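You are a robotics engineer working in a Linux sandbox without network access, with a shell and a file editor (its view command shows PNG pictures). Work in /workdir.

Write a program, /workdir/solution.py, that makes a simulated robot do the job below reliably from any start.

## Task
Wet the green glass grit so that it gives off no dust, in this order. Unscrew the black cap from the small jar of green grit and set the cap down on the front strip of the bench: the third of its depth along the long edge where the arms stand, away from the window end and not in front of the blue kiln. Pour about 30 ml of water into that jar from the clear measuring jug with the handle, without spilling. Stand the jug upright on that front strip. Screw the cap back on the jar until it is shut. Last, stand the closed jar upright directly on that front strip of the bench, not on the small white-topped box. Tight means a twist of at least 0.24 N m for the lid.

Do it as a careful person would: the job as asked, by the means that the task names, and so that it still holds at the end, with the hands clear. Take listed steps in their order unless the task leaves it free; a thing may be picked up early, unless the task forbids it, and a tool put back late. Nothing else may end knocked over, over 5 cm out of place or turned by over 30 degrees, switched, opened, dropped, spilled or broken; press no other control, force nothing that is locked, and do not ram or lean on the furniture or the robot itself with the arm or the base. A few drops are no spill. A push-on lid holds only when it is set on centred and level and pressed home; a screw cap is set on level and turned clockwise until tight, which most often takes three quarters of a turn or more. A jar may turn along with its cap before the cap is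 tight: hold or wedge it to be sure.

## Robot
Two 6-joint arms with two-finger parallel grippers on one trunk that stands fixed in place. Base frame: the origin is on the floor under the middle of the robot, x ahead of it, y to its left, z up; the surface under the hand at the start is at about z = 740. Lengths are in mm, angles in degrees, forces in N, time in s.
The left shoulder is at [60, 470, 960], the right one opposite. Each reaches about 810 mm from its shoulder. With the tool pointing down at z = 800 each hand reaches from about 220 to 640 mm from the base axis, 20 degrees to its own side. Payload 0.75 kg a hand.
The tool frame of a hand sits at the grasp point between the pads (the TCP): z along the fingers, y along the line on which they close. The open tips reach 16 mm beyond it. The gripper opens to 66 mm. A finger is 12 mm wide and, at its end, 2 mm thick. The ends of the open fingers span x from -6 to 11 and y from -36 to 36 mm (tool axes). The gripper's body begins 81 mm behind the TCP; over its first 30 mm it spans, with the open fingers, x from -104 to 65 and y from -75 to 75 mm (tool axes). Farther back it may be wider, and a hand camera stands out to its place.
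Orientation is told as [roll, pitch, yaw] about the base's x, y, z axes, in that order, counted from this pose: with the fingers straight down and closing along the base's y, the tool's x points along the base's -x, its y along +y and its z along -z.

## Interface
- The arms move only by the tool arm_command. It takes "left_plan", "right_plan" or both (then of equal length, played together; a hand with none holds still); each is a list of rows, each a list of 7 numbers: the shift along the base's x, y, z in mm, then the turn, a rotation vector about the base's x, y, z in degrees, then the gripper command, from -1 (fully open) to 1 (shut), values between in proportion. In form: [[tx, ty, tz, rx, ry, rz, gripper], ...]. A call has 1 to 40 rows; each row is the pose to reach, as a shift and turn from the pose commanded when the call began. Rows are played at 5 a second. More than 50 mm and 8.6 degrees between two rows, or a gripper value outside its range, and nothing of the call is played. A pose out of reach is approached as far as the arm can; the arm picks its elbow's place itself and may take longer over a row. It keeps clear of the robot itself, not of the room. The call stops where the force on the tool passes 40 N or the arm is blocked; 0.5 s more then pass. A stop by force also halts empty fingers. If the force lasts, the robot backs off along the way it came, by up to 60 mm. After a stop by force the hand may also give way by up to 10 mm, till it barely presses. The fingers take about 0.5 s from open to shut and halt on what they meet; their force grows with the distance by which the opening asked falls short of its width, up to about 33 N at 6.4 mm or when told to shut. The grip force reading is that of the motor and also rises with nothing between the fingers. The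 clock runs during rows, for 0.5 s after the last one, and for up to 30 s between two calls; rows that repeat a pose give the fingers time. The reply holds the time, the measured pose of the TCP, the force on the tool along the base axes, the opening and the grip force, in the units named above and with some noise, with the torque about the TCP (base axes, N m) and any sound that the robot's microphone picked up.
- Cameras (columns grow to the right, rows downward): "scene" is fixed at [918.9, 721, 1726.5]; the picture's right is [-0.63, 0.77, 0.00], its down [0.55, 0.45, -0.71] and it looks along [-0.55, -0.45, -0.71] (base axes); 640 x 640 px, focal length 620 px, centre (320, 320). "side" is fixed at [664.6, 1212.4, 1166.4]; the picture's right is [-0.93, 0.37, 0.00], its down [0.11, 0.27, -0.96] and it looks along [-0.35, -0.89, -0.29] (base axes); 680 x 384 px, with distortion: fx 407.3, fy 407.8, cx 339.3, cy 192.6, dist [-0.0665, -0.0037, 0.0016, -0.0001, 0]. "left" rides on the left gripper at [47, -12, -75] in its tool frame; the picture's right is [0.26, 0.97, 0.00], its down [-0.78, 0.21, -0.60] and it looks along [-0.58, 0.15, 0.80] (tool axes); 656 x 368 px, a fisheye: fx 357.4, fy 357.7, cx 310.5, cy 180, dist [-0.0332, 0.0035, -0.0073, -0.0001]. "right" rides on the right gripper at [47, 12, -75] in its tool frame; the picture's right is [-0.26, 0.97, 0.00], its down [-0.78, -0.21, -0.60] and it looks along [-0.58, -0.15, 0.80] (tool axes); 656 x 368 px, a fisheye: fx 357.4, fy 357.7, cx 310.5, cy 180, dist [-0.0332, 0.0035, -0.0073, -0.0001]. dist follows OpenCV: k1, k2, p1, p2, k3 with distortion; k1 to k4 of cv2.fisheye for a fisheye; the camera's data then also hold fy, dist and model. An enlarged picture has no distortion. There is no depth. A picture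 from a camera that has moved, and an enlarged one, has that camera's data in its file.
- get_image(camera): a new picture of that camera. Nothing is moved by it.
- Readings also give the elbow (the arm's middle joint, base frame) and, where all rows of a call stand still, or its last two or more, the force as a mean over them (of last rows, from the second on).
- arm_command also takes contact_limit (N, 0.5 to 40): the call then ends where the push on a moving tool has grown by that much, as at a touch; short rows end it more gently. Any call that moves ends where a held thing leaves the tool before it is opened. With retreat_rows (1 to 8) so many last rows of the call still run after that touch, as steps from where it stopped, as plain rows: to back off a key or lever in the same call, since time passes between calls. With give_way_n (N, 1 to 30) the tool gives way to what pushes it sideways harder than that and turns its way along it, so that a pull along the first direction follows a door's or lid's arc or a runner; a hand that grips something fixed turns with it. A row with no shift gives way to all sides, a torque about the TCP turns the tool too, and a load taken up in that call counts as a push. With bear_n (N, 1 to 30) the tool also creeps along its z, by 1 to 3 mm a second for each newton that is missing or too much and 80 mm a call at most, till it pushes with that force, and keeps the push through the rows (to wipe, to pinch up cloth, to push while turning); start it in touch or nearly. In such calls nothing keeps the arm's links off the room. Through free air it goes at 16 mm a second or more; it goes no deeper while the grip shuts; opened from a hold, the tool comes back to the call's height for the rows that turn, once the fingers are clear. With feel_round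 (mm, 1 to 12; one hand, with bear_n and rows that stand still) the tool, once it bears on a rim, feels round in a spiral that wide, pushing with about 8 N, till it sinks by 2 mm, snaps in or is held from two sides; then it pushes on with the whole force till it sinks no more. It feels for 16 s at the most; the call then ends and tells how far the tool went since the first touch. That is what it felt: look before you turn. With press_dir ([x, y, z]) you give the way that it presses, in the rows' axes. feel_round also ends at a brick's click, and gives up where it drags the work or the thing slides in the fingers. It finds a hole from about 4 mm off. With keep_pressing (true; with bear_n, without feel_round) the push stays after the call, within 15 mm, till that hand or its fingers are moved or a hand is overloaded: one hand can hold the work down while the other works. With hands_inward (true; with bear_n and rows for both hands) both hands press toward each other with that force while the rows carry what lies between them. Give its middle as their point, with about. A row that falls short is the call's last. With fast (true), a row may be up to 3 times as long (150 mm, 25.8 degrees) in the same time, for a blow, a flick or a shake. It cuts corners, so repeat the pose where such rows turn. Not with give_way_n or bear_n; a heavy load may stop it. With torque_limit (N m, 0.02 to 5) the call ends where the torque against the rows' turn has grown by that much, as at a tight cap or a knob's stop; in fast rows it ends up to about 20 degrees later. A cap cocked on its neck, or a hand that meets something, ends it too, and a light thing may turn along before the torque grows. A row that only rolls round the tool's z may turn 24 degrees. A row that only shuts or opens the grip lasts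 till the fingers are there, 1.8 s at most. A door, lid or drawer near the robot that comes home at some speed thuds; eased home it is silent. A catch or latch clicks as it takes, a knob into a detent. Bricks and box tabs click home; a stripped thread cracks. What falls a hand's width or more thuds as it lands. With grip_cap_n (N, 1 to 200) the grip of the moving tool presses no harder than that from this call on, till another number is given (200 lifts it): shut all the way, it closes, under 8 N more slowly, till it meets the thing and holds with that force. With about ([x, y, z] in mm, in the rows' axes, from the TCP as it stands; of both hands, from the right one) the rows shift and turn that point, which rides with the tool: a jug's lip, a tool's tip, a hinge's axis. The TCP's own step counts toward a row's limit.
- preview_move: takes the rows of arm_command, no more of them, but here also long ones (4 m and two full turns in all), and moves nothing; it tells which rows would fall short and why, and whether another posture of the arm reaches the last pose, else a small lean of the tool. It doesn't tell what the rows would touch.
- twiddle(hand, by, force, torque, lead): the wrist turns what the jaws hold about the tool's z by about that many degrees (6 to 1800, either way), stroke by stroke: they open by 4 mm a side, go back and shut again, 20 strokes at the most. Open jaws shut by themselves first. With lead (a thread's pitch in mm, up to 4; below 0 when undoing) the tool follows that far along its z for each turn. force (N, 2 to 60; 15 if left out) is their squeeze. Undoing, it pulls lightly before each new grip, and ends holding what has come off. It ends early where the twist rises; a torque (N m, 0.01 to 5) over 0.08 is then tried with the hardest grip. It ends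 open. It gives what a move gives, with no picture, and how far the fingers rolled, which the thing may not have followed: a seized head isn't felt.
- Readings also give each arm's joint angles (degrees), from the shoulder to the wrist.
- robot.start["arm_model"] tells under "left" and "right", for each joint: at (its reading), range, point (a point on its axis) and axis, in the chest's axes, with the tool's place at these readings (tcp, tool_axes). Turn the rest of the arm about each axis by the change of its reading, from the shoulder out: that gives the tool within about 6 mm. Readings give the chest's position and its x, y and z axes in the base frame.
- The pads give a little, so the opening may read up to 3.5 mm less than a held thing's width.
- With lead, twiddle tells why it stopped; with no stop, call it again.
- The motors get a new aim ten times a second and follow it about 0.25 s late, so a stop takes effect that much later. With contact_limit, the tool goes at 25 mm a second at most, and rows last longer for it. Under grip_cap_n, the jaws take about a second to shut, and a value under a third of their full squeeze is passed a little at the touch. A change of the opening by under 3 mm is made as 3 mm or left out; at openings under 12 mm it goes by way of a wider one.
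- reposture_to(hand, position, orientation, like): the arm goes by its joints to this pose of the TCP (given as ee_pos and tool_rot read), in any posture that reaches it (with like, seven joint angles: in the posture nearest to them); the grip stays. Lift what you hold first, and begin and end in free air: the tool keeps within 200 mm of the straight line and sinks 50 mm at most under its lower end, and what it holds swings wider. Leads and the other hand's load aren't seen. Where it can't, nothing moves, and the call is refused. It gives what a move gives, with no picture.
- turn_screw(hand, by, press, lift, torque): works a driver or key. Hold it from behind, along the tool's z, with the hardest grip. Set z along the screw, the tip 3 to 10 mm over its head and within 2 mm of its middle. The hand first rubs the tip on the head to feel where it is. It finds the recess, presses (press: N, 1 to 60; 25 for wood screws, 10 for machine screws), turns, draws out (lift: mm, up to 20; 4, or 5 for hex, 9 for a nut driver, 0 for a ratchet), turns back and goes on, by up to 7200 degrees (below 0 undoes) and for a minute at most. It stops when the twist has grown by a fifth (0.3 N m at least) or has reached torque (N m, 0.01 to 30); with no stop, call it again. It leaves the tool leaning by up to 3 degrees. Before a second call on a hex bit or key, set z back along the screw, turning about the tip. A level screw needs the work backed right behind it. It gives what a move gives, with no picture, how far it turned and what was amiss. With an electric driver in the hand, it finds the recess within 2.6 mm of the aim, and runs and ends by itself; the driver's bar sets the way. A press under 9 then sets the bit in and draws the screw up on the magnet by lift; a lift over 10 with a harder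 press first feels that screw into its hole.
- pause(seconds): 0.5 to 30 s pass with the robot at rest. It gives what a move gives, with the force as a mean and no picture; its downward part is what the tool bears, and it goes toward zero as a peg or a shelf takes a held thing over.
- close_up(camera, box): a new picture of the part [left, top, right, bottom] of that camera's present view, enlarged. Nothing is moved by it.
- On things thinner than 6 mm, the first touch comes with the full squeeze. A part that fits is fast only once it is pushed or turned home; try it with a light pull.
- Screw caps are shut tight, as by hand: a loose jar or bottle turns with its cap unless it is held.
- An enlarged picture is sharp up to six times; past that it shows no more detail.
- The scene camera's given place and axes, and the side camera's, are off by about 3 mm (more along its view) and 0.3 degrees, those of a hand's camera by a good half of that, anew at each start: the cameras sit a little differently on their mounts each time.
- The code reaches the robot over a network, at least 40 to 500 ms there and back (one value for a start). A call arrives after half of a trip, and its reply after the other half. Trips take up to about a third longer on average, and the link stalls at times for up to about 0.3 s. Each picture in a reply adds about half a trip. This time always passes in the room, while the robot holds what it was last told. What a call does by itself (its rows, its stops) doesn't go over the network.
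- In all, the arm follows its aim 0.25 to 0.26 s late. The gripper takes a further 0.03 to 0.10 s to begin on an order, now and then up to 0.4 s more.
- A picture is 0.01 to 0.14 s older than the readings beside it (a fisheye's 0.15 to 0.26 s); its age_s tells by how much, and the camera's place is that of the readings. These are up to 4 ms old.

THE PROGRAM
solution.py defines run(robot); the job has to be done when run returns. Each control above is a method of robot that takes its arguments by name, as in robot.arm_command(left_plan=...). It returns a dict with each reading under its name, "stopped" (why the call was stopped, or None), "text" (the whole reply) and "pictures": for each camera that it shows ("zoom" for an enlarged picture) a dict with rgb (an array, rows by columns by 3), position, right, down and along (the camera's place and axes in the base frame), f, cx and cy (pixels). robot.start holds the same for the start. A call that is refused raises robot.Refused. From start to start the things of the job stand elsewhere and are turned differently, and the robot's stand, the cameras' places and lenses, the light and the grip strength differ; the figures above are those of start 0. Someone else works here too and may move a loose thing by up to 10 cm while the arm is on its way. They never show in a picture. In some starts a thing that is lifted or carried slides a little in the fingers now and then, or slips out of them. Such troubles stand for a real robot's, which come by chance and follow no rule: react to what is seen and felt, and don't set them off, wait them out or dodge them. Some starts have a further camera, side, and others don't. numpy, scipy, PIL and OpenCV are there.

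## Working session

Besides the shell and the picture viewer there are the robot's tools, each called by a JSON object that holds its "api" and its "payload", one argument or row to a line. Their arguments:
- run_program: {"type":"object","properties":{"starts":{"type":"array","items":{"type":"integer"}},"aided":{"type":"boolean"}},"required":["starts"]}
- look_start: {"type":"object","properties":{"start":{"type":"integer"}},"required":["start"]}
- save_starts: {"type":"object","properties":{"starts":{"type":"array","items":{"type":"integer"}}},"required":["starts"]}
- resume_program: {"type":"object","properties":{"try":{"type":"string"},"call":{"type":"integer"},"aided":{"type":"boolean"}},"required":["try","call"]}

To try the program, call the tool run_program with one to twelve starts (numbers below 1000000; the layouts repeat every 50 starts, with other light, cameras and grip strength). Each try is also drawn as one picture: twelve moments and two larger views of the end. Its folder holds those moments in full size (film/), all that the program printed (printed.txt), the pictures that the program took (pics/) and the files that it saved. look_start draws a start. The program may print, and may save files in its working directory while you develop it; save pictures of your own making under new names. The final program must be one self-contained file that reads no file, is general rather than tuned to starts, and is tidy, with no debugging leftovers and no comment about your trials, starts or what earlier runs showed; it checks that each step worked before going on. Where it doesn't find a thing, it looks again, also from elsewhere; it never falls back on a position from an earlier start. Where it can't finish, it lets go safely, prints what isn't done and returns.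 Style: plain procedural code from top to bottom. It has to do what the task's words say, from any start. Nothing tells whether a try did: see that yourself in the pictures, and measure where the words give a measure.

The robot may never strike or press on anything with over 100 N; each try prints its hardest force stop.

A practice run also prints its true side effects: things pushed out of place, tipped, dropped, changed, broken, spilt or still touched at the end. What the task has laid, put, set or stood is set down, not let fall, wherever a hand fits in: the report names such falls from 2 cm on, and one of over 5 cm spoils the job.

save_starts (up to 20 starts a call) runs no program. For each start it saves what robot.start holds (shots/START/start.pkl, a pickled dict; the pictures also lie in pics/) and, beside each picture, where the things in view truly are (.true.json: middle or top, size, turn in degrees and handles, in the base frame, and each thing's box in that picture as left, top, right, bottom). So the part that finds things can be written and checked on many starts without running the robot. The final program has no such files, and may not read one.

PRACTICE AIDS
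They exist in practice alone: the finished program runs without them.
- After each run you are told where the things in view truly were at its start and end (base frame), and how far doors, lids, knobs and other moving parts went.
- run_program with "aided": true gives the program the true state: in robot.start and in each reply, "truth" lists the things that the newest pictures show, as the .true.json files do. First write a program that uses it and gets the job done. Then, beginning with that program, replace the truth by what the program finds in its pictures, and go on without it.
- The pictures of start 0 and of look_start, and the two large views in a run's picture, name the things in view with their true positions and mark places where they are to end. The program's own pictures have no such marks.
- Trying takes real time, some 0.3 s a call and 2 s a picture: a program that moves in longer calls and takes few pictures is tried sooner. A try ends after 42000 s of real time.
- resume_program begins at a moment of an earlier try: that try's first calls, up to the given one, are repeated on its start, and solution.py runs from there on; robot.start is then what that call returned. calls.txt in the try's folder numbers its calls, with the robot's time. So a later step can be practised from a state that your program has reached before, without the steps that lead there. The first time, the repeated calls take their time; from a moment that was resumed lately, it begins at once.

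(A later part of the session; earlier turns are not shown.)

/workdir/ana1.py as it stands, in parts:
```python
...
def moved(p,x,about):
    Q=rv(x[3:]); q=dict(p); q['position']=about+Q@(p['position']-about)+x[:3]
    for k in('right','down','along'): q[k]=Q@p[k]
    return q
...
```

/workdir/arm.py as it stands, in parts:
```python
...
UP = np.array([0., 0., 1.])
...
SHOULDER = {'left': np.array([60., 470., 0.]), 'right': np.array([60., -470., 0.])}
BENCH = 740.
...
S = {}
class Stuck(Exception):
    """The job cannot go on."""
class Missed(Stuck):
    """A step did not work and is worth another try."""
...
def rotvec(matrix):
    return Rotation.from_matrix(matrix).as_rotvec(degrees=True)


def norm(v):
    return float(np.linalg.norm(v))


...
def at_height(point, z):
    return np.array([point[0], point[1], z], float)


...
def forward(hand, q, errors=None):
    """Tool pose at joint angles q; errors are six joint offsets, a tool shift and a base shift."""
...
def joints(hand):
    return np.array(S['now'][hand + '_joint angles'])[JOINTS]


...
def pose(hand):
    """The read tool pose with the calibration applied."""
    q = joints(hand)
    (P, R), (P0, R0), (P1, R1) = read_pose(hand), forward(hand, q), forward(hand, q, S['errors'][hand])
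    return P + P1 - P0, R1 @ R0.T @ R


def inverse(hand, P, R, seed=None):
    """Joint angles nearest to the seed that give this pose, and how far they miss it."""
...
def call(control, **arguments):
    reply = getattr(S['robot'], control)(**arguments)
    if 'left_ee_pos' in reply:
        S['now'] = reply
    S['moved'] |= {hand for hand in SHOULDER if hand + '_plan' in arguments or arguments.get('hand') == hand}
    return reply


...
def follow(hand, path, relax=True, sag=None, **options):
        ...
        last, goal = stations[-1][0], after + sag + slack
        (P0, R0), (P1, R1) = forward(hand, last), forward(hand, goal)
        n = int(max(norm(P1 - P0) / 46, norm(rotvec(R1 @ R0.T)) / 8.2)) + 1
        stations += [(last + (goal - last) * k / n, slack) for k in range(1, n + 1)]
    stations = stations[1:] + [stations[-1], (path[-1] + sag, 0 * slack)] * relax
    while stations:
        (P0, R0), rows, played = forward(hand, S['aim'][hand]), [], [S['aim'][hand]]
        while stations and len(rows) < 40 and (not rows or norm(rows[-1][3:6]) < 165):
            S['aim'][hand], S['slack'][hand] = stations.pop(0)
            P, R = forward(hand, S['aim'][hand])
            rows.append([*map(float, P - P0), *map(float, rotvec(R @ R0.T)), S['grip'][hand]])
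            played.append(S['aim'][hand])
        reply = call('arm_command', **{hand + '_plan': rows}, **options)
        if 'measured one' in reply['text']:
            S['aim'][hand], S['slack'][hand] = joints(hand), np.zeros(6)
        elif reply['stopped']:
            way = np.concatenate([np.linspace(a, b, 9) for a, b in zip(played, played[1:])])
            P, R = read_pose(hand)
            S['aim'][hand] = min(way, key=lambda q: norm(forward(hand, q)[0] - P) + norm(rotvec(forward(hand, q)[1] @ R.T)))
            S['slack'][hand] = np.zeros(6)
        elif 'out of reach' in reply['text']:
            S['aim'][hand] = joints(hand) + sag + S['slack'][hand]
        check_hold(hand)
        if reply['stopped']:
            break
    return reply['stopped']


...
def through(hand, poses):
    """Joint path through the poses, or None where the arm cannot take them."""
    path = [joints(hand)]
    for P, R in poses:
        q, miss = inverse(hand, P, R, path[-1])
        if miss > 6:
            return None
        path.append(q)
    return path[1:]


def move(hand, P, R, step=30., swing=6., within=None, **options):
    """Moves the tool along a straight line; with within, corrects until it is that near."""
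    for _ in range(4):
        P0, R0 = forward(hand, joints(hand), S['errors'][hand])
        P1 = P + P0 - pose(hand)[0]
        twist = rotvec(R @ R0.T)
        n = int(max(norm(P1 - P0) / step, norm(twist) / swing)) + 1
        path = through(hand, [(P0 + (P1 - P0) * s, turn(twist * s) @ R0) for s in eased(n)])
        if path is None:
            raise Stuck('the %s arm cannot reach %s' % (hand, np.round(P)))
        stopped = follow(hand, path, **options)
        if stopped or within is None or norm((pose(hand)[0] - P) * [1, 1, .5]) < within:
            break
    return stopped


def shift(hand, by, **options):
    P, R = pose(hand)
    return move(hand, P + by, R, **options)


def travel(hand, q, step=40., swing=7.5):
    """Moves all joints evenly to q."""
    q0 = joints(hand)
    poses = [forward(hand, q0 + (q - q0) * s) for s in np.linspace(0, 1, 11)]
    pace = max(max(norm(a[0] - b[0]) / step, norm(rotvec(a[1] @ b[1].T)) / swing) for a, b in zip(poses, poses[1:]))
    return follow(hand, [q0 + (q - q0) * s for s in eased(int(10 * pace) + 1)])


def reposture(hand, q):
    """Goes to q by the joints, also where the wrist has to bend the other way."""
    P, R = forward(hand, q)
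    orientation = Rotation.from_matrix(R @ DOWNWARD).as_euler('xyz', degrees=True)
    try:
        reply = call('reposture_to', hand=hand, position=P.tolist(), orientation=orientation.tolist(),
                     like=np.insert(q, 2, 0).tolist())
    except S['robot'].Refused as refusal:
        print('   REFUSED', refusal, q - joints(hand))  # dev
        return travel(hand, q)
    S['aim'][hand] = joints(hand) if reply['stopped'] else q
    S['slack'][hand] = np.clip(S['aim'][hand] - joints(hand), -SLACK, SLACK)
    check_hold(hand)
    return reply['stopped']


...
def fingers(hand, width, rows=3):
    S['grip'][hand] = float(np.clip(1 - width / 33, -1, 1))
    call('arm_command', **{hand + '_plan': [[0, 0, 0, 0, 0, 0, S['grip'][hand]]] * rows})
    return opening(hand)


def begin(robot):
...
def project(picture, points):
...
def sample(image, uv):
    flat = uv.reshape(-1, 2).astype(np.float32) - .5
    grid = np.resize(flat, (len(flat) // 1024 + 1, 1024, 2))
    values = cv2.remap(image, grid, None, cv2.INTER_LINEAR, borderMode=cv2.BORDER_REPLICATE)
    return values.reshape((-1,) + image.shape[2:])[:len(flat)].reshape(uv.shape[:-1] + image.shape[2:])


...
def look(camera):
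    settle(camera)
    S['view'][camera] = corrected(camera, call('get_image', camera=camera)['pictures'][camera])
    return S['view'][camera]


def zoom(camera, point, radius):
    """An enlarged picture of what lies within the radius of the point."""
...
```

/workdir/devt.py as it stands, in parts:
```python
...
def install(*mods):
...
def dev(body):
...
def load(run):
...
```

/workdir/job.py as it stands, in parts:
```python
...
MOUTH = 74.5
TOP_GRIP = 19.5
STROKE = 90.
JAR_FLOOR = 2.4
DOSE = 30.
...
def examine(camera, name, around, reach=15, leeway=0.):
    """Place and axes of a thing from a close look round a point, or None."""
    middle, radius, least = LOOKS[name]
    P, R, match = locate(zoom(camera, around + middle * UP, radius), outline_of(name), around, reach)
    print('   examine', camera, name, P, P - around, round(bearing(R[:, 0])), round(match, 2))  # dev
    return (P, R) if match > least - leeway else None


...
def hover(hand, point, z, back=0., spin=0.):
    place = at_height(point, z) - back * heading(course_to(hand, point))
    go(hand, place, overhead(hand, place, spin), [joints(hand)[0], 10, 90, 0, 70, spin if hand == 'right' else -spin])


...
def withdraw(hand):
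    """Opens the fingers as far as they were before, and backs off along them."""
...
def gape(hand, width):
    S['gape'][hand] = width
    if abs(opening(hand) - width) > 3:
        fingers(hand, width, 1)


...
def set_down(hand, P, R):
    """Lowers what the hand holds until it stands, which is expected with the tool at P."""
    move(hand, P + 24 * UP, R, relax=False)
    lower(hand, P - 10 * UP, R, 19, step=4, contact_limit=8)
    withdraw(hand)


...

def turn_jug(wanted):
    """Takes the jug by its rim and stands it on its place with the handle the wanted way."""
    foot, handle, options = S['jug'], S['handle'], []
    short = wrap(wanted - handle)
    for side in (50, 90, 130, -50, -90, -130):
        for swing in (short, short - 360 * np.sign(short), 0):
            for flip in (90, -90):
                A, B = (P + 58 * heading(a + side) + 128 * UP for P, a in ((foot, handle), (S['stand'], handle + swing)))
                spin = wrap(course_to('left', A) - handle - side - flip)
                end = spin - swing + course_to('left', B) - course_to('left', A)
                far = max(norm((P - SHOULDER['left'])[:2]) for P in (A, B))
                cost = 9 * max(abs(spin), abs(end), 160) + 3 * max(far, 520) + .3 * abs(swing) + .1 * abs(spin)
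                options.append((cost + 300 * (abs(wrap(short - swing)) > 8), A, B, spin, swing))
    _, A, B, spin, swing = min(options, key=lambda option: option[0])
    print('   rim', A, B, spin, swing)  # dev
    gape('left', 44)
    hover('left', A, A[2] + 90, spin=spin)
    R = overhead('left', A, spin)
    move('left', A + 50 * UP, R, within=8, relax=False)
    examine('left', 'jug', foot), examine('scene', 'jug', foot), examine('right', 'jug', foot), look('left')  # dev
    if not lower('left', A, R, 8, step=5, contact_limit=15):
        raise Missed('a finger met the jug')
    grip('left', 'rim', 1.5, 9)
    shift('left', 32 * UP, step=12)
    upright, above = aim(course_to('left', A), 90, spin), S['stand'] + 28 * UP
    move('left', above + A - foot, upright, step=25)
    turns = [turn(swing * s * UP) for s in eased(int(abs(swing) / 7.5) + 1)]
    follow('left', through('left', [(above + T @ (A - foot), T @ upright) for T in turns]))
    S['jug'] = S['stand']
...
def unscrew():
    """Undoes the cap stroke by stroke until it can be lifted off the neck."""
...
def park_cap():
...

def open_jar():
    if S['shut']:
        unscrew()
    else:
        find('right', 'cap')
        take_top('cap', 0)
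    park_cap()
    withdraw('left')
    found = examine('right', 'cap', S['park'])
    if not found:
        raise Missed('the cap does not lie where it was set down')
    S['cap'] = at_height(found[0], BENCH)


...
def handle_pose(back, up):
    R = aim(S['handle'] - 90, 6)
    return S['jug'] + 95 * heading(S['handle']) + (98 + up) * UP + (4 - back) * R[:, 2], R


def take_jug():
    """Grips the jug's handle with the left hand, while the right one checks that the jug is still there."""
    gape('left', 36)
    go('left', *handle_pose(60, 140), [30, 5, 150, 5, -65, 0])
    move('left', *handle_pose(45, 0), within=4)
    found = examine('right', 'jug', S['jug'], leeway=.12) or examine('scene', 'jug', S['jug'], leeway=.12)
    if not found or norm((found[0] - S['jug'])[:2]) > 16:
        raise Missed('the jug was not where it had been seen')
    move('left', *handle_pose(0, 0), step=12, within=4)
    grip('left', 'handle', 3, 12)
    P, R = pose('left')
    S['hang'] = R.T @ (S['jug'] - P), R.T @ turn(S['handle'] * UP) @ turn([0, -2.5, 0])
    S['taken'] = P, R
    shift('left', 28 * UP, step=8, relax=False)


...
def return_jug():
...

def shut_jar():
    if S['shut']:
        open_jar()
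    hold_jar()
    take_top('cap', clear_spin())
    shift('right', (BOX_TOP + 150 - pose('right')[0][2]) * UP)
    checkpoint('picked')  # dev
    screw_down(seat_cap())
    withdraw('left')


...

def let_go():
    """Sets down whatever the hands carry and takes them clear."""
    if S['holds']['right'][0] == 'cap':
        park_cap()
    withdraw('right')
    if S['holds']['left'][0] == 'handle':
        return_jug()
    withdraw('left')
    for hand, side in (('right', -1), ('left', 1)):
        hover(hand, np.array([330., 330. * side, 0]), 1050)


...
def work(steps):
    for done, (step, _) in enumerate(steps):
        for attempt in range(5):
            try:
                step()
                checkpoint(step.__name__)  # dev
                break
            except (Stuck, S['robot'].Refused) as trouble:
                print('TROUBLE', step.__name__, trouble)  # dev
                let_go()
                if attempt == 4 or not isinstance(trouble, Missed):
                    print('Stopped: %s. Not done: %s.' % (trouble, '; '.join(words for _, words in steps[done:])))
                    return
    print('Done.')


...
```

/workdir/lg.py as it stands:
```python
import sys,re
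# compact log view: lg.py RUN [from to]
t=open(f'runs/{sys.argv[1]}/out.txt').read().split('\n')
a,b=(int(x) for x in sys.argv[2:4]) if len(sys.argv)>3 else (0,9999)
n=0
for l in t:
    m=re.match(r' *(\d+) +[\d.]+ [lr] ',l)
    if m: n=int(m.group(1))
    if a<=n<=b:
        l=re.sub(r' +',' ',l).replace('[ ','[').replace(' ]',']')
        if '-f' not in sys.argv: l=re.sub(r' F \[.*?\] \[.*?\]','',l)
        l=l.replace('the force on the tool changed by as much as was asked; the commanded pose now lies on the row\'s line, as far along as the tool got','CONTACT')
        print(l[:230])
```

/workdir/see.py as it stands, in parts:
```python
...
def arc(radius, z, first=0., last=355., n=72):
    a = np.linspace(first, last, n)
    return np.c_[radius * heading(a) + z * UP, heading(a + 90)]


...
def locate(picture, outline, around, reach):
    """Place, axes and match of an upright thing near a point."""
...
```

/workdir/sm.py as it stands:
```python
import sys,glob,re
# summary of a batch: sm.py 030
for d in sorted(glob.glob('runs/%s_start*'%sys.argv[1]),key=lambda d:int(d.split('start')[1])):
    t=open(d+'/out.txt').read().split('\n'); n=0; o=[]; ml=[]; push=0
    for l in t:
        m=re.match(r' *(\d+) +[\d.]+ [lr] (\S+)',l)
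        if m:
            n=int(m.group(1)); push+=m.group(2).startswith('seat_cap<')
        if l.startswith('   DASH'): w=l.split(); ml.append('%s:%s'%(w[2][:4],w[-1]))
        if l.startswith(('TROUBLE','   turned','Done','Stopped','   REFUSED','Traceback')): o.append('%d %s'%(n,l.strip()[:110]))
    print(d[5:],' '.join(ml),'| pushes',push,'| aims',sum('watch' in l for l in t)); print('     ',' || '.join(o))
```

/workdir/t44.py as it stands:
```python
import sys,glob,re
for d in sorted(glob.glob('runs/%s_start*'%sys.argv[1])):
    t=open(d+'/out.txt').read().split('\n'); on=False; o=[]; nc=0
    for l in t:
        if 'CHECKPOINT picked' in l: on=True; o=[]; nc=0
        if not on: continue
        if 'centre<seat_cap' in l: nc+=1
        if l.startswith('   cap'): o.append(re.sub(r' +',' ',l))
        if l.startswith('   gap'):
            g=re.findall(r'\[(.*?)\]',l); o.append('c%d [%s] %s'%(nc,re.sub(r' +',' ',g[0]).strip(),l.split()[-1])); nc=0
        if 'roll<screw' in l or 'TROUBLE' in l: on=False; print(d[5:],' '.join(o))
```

```bash
cd /workdir; python3 sm.py 032; python3 t44.py 032; python3 lg.py 032_start2 30 50 | cut -c1-170; python3 lg.py 032_start8 70 90 | cut -c1-170; grep -h -A5 "move<turn_jug" runs/032_*/out.txt | grep examine | tr -s ' '; grep -h disagree runs/032*/out.txt
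```

```text
032_start2  | pushes 0 | aims 0
      42 REFUSED it found no way there; nothing moved [  29.4   22.4    6.5   61.1 -108.9  128.2] || 43 TROUBLE open_jar row 1 steps farther than a row can; nothing moved || 43 REFUSED it found no way there; nothing moved [-28.  -20.8   5.5   0.5  14.8  -1. ] || 45 Stopped: row 1 steps farther than a row can; nothing moved. Not done: unscrewing the cap and setting it down; 
032_start4  | pushes 3 | aims 0
      17 TROUBLE ready_jug the left hand did not get hold of the rim || 162 turned 265 slit 0.04 || 175 Done.
032_start5 63.0:0.0 66.2:0.0 69.4:3.2 72.3:14.1 73.9:30.8 | pushes 2 | aims 5
      127 TROUBLE wet_grit the jar was not in the middle of the box || 201 TROUBLE shut_jar the cap was not where it had been seen || 269 turned 343 slit -0.03 || 282 Done.
032_start8  | pushes 0 | aims 1
      82 TROUBLE wet_grit the jug was not where it had been seen || 82 Traceback (most recent call last): || 82 Traceback (most recent call last):
032_start25  | pushes 1 | aims 0
      129 turned 279 slit 0.03 || 142 Done.
032_start31  | pushes 1 | aims 0
      63 TROUBLE open_jar the jar was not in the middle of the box || 163 turned 273 slit 0.02 || 176 Done.
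032_start25  cap [-1.4 0.5 0. ] 0.78 c0 [2.1 0.6 81.3] 0.5 c0 [-0.8 0.5 76.] 0.55 c1 [0.4 0.4 69.6] 0.53
032_start31  cap [-2.4 1.2 0. ] 0.8 c0 [4.2 0.7 80.8] 0.47 c0 [1. -1.2 76.6] 0.58 c6 [0.2 0.5 68.6] 0.54
032_start4  cap [-2.9 0.6 0. ] 0.83 c0 [3.5 -2.8 80.3] 0.43 c0 [-1.5 0.2 76.2] 0.55 c6 [-0.6 -0.3 75.] 0.55 c6 [1.3 1.1 74.4] 0.56 c6 [-0.1 1. 69.] 0.56
032_start5  cap [-2. -0.5 0. ] 0.76 c0 [-1.1 -1. 79.4] 0.52 c0 [-0.9 -0.3 77.5] 0.55 c2 [0.5 1. 74.2] 0.56 c3 [0.3 -0.1 68.4] 0.5
 31 42.3 r reposture<go [365.6 -162.3 969.9] q [45.2 19.8 80.4 -1.4 81.1 0.1] o 66.1
 32 43.4 r move<take_top [371.4 -155.2 918.1] q [45.3 23.4 84.8 -1.2 72. -0.1] o 66.1
 examine right cap [368.2 -157.5 871.1] [-0.5 0. 0.6] 0 0.81
 34 46.4 r move<take_top [368.3 -157.3 889.8] q [45.5 24.3 89.1 -1.4 66.3 0.3] o 66.1
 35 48.2 r fingers<grip [368.1 -157.3 889.7] q [45.5 24.3 89.2 -1.4 66.3 0.3] o 42.6
 36 50.5 r move<shift [366.4 -158.7 918.] q [45.5 22.7 86.1 -1.4 72.1 0.4] o 42.6
 true jar [378, -152, 871, -90, 1] lid [379, -152, 904, -90, 1]
 37 52.8 r move<carry_jar [275.4 -136.6 923.5] q [56.7 14.1 98. -1.1 67.1 -0.5] o 42.6
 true jar [288, -128, 877, -78, 1] lid [288, -129, 910, -78, 1]
 38 54.5 r move<set_down [273.5 -136.8 850.6] q [57. 20.6 103.8 -1.2 55.2 0.1] o 42.6
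 true jar [285, -129, 804, -78, 1] lid [286, -129, 837, -78, 1]
 39 57.4 r move<lower [272.9 -136.8 823.2] q [57.1 23.8 104.9 -1.3 51.3 -0.1] o 42.6
 >> ["stopped in row 11 (right hand): CONTACT"]
 true jar [285, -129, 777, -78, 1] lid [285, -130, 810, -78, 1]
 40 58.9 r fingers<withdraw [273. -136.7 823.3] q [57.1 23.8 104.9 -1.3 51.3 -0.1] o 65.5
 41 61.2 r move<withdraw [272.2 -137. 892.5] q [57. 17. 100.3 -1.1 63.3 -0.1] o 65.5
 42 62.3 r move<rise [273. -136.6 939.8] q [57.1 13.7 95.4 -1.3 71.6 -0.1] o 65.5
CHECKPOINT displace 42 real 88
 REFUSED it found no way there; nothing moved [29.4 22.4 6.5 61.1 -108.9 128.2]
 43 68.1 l travel<reposture [318.8 -80. 995.9] q [64. 21. 96.5 78.1 1.4 76.3] o 66.1
 >> ["left hand out of reach, approached as far as the arm can: row 24 (row 24: the arm can't take that pose from this posture; short by 4.0 mm and 7.0 degrees)"]
TROUBLE open_jar row 1 steps farther than a row can; nothing moved
 REFUSED it found no way there; nothing moved [-28. -20.8 5.5 0.5 14.8 -1.]
 44 71.3 r travel<reposture [330.4 -319.4 1051.5] q [29.4 -7.3 99.9 -0.7 86.4 -0.7] o 65.5
 45 74.3 l reposture<go [332.9 326.9 1041.3] q [25.2 -6.9 102.1 -1.4 89.6 -4.4] o 66.1
Stopped: row 1 steps farther than a row can; nothing moved. Not done: unscrewing the cap and setting it down; screwing the cap back on; standing the jar on the front stri

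 70 153.3 r move<rise [391.4 -273.1 940.6] q [30.7 10.4 100.2 1.2 71.3 -119.9] o 65.9
 71 155.2 r reposture<watch [447.8 -256.4 985.9] q [18.7 19.9 80.6 24.6 84.7 -97.] o 65.9
 box [2. -2.4 -1.2 -0. 0.5 -0.1] [24 16 11 24]
 73 158.8 l move<rise [340.9 -57.6 997.5] q [68. 19.8 102.7 53.2 -19.9 131.3] o 65.5
 74 162.3 l reposture<go [330.2 246.5 1050.3] q [40. -0.7 93.2 -2. 90. -0.6] o 65.5
 examine left jug [435.5 159.5 744.7] [-2.2 0.5 4.7] 62 0.56
 examine right jar [381.6 -105. 804.3] [1. 0.5 -3.4] 0 0.8
DISPLACED jug
 80 168.7 l fingers<gape [330.4 247.1 1052.6] q [40. -0.9 93. -2.2 90.3 -0.8] o 35.6
 81 172.7 l reposture<go [392.6 328.5 975.7] q [16.3 -7.6 159. -18. -54.3 6.6] o 35.6
 82 175.6 l move<take_jug [403.1 325. 839.5] q [16.9 38.8 152.9 -14.2 -94.2 -3.3] o 35.6
 examine right jug [415.6 245. 748.3] [20.1 25.5 8.3] -48 0.29
TROUBLE wet_grit the jug was not where it had been seen
Traceback (most recent call last):
 File "/workdir/job.py", line 691, in work
 step()
 ~~~~^^
 File "/workdir/job.py", line 564, in wet_grit
 take_jug()
 ~~~~~~~~^^
 File "solution.py", line 26, in take
 raw()
 ~~~^^
 File "/workdir/job.py", line 375, in take_jug
 raise Missed('the jug was not where it had been seen')
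arm.Missed: the jug was not where it had been seen

During handling of the above exception, another exception occurred:

Traceback (most recent call last):
 File "/workdir/devt.py", line 53, in dev
 try: body()
 ~~~~^^
 File "solution.py", line 41, in body
 job.work([st[n] for n in plan])
 ~~~~~~~~^^^^^^^^^^^^^^^^^^^^^^^
 File "/workdir/job.py", line 696, in work
 let_go()
 ~~~~~~^^
 File "/workdir/job.py", line 673, in let_go
 withdraw('left')
 ~~~~~~~~^^^^^^^^
 File "/workdir/job.py", line 94, in withdraw
 move(hand, P - 65 * R[:, 2] + 10 * UP, R, step=22)
 ~~~~^^^^^^^^^^^^^^^^^^^^^^^^^^^^^^^^^^^^^^^^^^^^^^
 File "/workdir/arm.py", line 192, in move
 raise Stuck('the %s arm cannot reach %s' % (hand, np.round(P)))
arm.Stuck: the left arm cannot reach [346. 356. 857.]

 examine left jug [409.9 133.7 741.7] [-1.6 -2.6 1.7] -16 0.41
 examine scene jug [405. 139.1 737.6] [-6.5 2.8 -2.4] 104 0.6
 examine right jug [403.3 135.2 737.6] [-8.2 -1.1 -2.4] 67 0.18
 examine left jug [457.7 22.9 740.8] [2.9 2.9 0.8] -122 0.53
 examine scene jug [457.4 16. 737.5] [ 2.6 -4. -2.5] -102 0.57
 examine right jug [464.8 24.7 736.5] [10. 4.7 -3.5] 62 0.36
 examine left jug [320.1 51.4 740.4] [ 1. -3.1 0.4] 175 0.44
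 examine scene jug [323. 57.4 747.2] [3.9 3. 7.2] -105 0.45
 examine right jug [320.4 47. 748.1] [ 1.3 -7.5 8.1] 32 0.23
 examine left jug [429.1 60.7 742.5] [14.7 19. 2.5] -4 0.15
 examine scene jug [440. 29.8 752.6] [ 25.6 -12. 12.6] 108 0.15
 examine right jug [398.5 39.5 736.8] [-15.9 -2.3 -3.2] 70 0.28
 examine left jug [441.2 -17.5 740.3] [ 0.3 -3.1 0.3] -113 0.38
 examine scene jug [451.7 -12.2 734.1] [10.8 2.2 -5.9] 9 0.49
 examine right jug [452.6 0.7 745.1] [11.7 15.1 5.1] 57 0.25
 examine left jug [342.5 53.3 744.5] [ 1.5 -1. 4.5] -44 0.34
 examine scene jug [339.6 51.7 736.7] [-1.4 -2.7 -3.3] 118 0.63
 examine right jug [359.6 76.1 735.8] [18.6 21.7 -4.2] -137 0.23
 examine left jug [378.6 127.7 745.7] [0.8 0.1 5.7] -134 0.36
 examine scene jug [370.7 122.9 732.9] [-7.1 -4.6 -7.1] 66 0.66
 examine right jug [381.4 131. 739.3] [ 3.6 3.5 -0.7] 65 0.28
 examine left jug [437.4 225.1 741.2] [ 0.3 -1.4 1.2] -11 0.41
 examine scene jug [434.1 226.6 738.5] [-3. 0.1 -1.5] -171 0.65
 examine right jug [442.3 240.9 734.3] [ 5.2 14.4 -5.7] 69 0.31
   disagreement [-1.2 -1.   0. ]
   disagreement [-1.1  5.9  0. ]
   disagreement [3.9 0.1 0. ]
   disagreement [ 1.5 -1.4  0. ]
```

```bash
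cd /workdir && grep -h "out of reach\|REFUSED" runs/030_*/out.txt runs/031_*/out.txt runs/032_*/out.txt | cut -c1-220; cat > t45.py <<'E'
import devt, numpy as np, glob, sys
from job import *
np.set_printoptions(precision=2,suppress=True,linewidth=200)
for run in ['030_start14','030_start17','030_start20','032_start5','032_start31']:
    L=devt.load(run)
    for e in L:
        if e['tag']!='examine' or e['camera']!='right_zoom' or not e['truth']: continue
        p=e['picture']; T=e['truth']; jar=np.array(T['green frit jar']['centre'])-[0,0,36]; lid=np.array(T['lid']['centre'])
        uv=project(p,jar+38*UP); h,w=p['rgb'].shape[:2]
        if abs(uv[0]-w/2)>w/5 or abs(uv[1]-h/2)>h/5 or norm(p['position']-jar)<200: continue
        on=norm(lid-jar-[0,0,70])<8
        o=[]
        for ol in (open_jar_outline,shut_jar_outline):
            P,R,m=locate(p,ol,jar,20)
            disc=np.concatenate([arc(r,76,n=24)[:,:3] for r in (4,8,12)])+P
            v=np.median(sample(p['rgb'],project(p,disc)),0)
            o.append('%s %.2f %s'%(P-jar,m,v))
        print(run,e['call'],'on' if on else 'off',int(norm(p['position']-jar)),' | '.join(o),np.percentile(p['rgb'].max(2),90))
E
python3 t45.py
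```

```text
   REFUSED it found no way there; nothing moved [  1.   -3.7   6.9 -11.6  -2.2  12.5]
   REFUSED it found no way there; nothing moved [  29.4   22.4    6.5   61.1 -108.9  128.2]
   >> ["left hand out of reach, approached as far as the arm can: row 24 (row 24: the arm can't take that pose from this posture; short by 4.0 mm and 7.0 degrees)"]
   REFUSED it found no way there; nothing moved [-28.  -20.8   5.5   0.5  14.8  -1. ]
030_start14 76 off 328 [-1.97  7.61 -1.49] 0.86 [110.5  87.   69. ] | [-2.38  8.13 -2.29] 0.47 [110.  86.  69.] 225.0
030_start14 200 on 436 [6.38 9.07 3.76] 0.54 [82. 60. 49.] | [-0.55  6.28 -0.07] 0.85 [81. 59. 48.] 118.0
030_start17 74 off 342 [ 5.9  -7.61 -0.68] 0.78 [106.  93.  76.] | [ 5.64 -7.06 -1.35] 0.44 [107.  93.  77.] 215.0
030_start17 204 on 437 [12.55 -5.41  3.76] 0.50 [97. 79. 67.] | [ 6.03 -9.44  0.69] 0.81 [97. 78. 66.] 142.0
030_start20 92 off 327 [ 2.26 10.07 -0.98] 0.82 [118. 100.  80.] | [ 2.04 11.   -1.99] 0.46 [118. 100.  80.] 233.0
030_start20 225 on 437 [10.16 13.21  3.75] 0.54 [96. 76. 64.] | [ 3.42 11.22 -0.92] 0.82 [94. 75. 63.] 132.0
032_start5 92 off 376 [-4.58  0.28  0.48] 0.83 [198. 179. 157.] | [-17.07 -12.05   1.99] 0.44 [136.5 142.  104. ] 228.0
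032_start5 109 off 357 [-5.83  3.15 -2.36] 0.72 [125. 103.  83.] | [-5.86  4.73 -3.76] 0.36 [125.5 104.   83. ] 244.0
032_start5 116 off 385 [-4.26  0.51  0.14] 0.80 [132. 113.  94.] | [-14.97 -15.81   3.22] 0.43 [195. 180. 158.] 234.0
032_start5 134 off 329 [-6.16  1.35 -0.98] 0.76 [108.   94.5  80. ] | [-6.45  1.74 -1.69] 0.40 [108.  94.  80.] 226.0
032_start5 281 on 441 [-6.88  0.1   1.18] 0.39 [91. 74. 65.] | [-5.69  0.69 -1.86] 0.77 [91. 74. 64.] 133.0
032_start31 30 on 380 [-1.41 -3.55  3.74] 0.44 [84. 67. 55.] | [-0.02 -2.32 -0.04] 0.82 [84. 67. 55.] 229.0
032_start31 52 on 374 [-1.94 -3.56  3.38] 0.40 [87. 69. 56.] | [-0.53 -3.09  0.94] 0.78 [88. 70. 56.] 213.0
032_start31 175 on 440 [ 5.24 -1.29  3.77] 0.47 [94. 75. 61.] | [-2.37 -3.3   1.59] 0.77 [93. 74. 61.] 131.0
```

```bash
cd /workdir && python3 - <<'E'
def rep(s,a,b):
    assert s.count(a)==1,(s.count(a),a)
    return s.replace(a,b)
s=open('arm.py').read()
s=rep(s,"""    reply = getattr(S['robot'], control)(**arguments)
""","""    try:
        reply = getattr(S['robot'], control)(**arguments)
    except S['robot'].Refused as refusal:
        raise Missed(str(refusal))
""")
s=rep(s,"""            S['aim'][hand] = joints(hand) + sag + S['slack'][hand]
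""","""            S['aim'][hand], stations = joints(hand) + sag + S['slack'][hand], []
""")
s=rep(s,"""            S['aim'][hand], S['slack'][hand] = stations.pop(0)
            P, R = forward(hand, S['aim'][hand])
            rows.append([*map(float, P - P0), *map(float, rotvec(R @ R0.T)), S['grip'][hand]])
            played.append(S['aim'][hand])
        reply = call('arm_command', **{hand + '_plan': rows}, **options)
""","""            goal, slack = stations.pop(0)
            P, R = forward(hand, goal)
            rows.append([*map(float, P - P0), *map(float, rotvec(R @ R0.T)), S['grip'][hand]])
            played.append(goal)
        reply = call('arm_command', **{hand + '_plan': rows}, **options)
        S['aim'][hand], S['slack'][hand] = goal, slack
""")
s=rep(s,'''    """Joint path through the poses, or None where the arm cannot take them."""''','''    """Joint path through the poses."""''')
s=rep(s,"""        if miss > 6:
            return None
""","""        if miss > 6:
            raise Missed('the %s arm cannot reach %s' % (hand, np.round(P)))
""")
s=rep(s,"""        if path is None:
            raise Stuck('the %s arm cannot reach %s' % (hand, np.round(P)))
""","")
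s=rep(s,"""    except S['robot'].Refused as refusal:
        print('   REFUSED', refusal, q - joints(hand))  # dev
        return travel(hand, q)
""","""    except Missed:
        print('   REFUSED', q - joints(hand))  # dev
        if q[4] * joints(hand)[4] < 0:
            raise
        return travel(hand, q)
""")
open('arm.py','w').write(s)

s=open('job.py').read()
s=rep(s,"""    P, R = pose(hand)
    if P[2] < 930:
        move(hand, P - 65 * R[:, 2] + 10 * UP, R, step=22)
""","""    P, R = pose(hand)
    for back in (65, 45):
        if P[2] < 930 and inverse(hand, P - back * R[:, 2] + 10 * UP, R)[1] < 5:
            return move(hand, P - back * R[:, 2] + 10 * UP, R, step=22)
""")
s=rep(s,"TOP_GRIP = 19.5\n","TOP_GRIP = 19.5\nRIM_GRIP = 128.\n")
s=rep(s,"+ 128 * UP for","+ RIM_GRIP * UP for")
s=rep(s,"""    examine('left', 'jug', foot), examine('scene', 'jug', foot), examine('right', 'jug', foot), look('left')  # dev
""","""    confirm_jug('left', .08)
""")
s=rep(s,"""def turn_jug(wanted):""",'''def confirm_jug(hand, leeway):
    """Checks, by this hand's camera or else the fixed one, that the jug has not been moved."""
    for camera, allowance in ((hand, leeway), ('scene', .04)):
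        found = examine(camera, 'jug', S['jug'], leeway=allowance)
        if found and norm((found[0] - S['jug'])[:2]) < 16:
            return
    raise Missed('the jug was not where it had been seen')


def turn_jug(wanted):''')
s=rep(s,"""    move('left', *handle_pose(45, 0), within=4)
    found = examine('right', 'jug', S['jug'], leeway=.12) or examine('scene', 'jug', S['jug'], leeway=.12)
    if not found or norm((found[0] - S['jug'])[:2]) > 16:
        raise Missed('the jug was not where it had been seen')
""","""    confirm_jug('right', .12)
    move('left', *handle_pose(45, 0), within=4)
    confirm_jug('right', .12)
""")
s=rep(s,"""def open_jar():
    if S['shut']:
        unscrew()
""",'''def cap_on_jar():
    """Whether the cap is on the jar, where it may also have fallen from the fingers."""
    if not S['shut']:
        gape('right', 66)
        hover('right', S['jar'], BENCH + 325, 140)
        picture = zoom('right', S['jar'] + 38 * UP, 70)
        capped, bare = (locate(picture, outline, S['jar'], 20)[2] for outline in (shut_jar_outline, open_jar_outline))
        print('   capped', capped, bare)  # dev
        S['shut'] = capped > max(bare - .15, .45)
    return S['shut']


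def open_jar():
    if cap_on_jar():
        unscrew()
''')
s=rep(s,"""def shut_jar():
    if S['shut']:
""","""def shut_jar():
    if cap_on_jar():
""")
old=s[s.index("def let_go():"):s.index("STEPS = ")]
s=rep(s,old,'''def free_hand(hand):
    held, (P, R) = S['holds'][hand][0], pose(hand)
    if held == 'cap':
        park_cap()
    elif held == 'handle':
        return_jug()
    elif held == 'rim':
        set_down(hand, at_height(P, BENCH + RIM_GRIP), R)
    else:
        withdraw(hand)


def clear_hand(hand):
    if not S['holds'][hand][0]:
        hover(hand, at_height(SHOULDER[hand] * [5.5, .7, 0], 0), 1050)


def let_go():
    """Sets down whatever the hands carry and takes them clear, as far as that can be done."""
    for action in (free_hand, clear_hand):
        for hand in ('right', 'left'):
            try:
                action(hand)
            except Stuck as trouble:
                print('While letting go: %s.' % trouble)


''')
s=rep(s,"hover(hand, at_height(SHOULDER[hand] * [5.5, .7, 0], 0), 1050)","hover(hand, np.array([330., 330. if hand == 'left' else -330., 0.]), 1050)")
s=rep(s,"except (Stuck, S['robot'].Refused) as trouble:","except Stuck as trouble:")
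open('job.py','w').write(s)
E
grep -h -B1 -A3 "move<take_jug" runs/030_*/out.txt runs/032_start5/out.txt | grep examine | tr -s ' '
```

```text
 examine right jug [480.2 238.9 743.1] [ 4. -4.4 3.1] 68 0.61
 examine right jug [434.1 163.9 740.8] [1.9 2.8 0.8] 65 0.62
 examine right jug [439.1 178.3 741. ] [-0.4 -0.8 1. ] -65 0.52
 examine right jug [439.6 175.7 742.8] [-0.1 -3. 2.8] 70 0.57
 examine right jug [383.4 163.7 741.6] [1.4 1.8 1.6] 63 0.53
 examine right jug [453.2 156.3 743.1] [ 1.3 -4.3 3.1] 70 0.64
 examine right jug [418.5 146.9 743.8] [ 1.6 -4.5 3.8] 69 0.5
 examine right jug [430.2 155.3 743. ] [-0. -4.3 3. ] 70 0.63
 examine right jug [480.2 222.8 741.5] [0.4 4.1 1.5] 67 0.49
 examine right jug [484.3 237.1 742.5] [ 3.9 -1.3 2.5] 76 0.58
 examine right jug [469. 213.8 742.9] [ 1.4 -3.3 2.9] 65 0.63
 examine right jug [371.8 119.6 742.4] [2.5 1.9 2.4] 60 0.5
```

```bash
cd /workdir && python3 - <<'E'
def rep(s,a,b,n=1):
    assert s.count(a)==n,(s.count(a),a)
    return s.replace(a,b)
s=open('job.py').read()
s=rep(s,"def confirm_jug(hand, leeway):","def confirm_jug(hand):")
s=rep(s,"""    for camera, allowance in ((hand, leeway), ('scene', .04)):
        found = examine(camera, 'jug', S['jug'], leeway=allowance)
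""","""    for camera in (hand, 'scene'):
        found = examine(camera, 'jug', S['jug'], leeway=.06)
""")
s=rep(s,"confirm_jug('left', .08)","confirm_jug('left')")
s=rep(s,"confirm_jug('right', .12)","confirm_jug('right')",2)
open('job.py','w').write(s)
E
python3 sm.py 030 | grep start; cat > solution.py <<'E'
import sys,os; sys.path.insert(0,'/workdir')
import arm, see, job, devt
def run(robot):
    arm.begin(robot); devt.install(see,job); devt.dev(lambda: job.work(job.STEPS))
E
python3 -c "import solution"; python3 -m pyflakes job.py 2>/dev/null | grep -v "may be undefined\|unable to detect" | head; df -h /workdir | tail -1; du -sh runs
```

```text
030_start1 63.0:0.0 66.2:0.0 69.4:1.7 72.6:20.4 73.2:30.0 | pushes 12 | aims 4
030_start7 63.0:0.0 66.2:0.0 69.4:0.0 72.7:6.9 75.2:21.1 75.8:32.9 | pushes 1 | aims 4
030_start14 63.0:0.0 66.2:0.0 69.4:0.0 72.7:14.3 74.1:27.2 | pushes 1 | aims 4
030_start16 63.0:0.0 66.2:0.0 69.4:2.7 72.4:15.8 73.7:29.6 | pushes 2 | aims 5
030_start17 63.0:0.0 66.2:0.0 69.4:1.5 72.7:4.8 75.5:16.2 76.9:26.8 | pushes 2 | aims 4
030_start18 63.0:0.0 66.2:0.0 69.4:0.0 66.4:0.0 69.7:0.0 72.9:2.7 75.8:15.6 77.2:29.6 | pushes 1 | aims 6
030_start19 63.0:0.0 66.2:0.0 69.4:4.2 72.3:15.3 73.7:30.4 | pushes 1 | aims 4
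030_start20 63.0:0.0 66.2:0.0 69.4:0.6 72.7:5.9 75.5:22.3 75.8:29.6 | pushes 1 | aims 4
030_start21 63.0:0.0 66.2:0.0 69.4:0.4 72.7:16.0 73.9:29.6 | pushes 2 | aims 4
030_start22 63.0:0.0 66.2:0.0 69.4:0.0 72.7:5.5 75.5:21.1 76.0:29.6 | pushes 18 | aims 4
/dev/vda        252G   12G   70G  15% /
9.8G	runs
```

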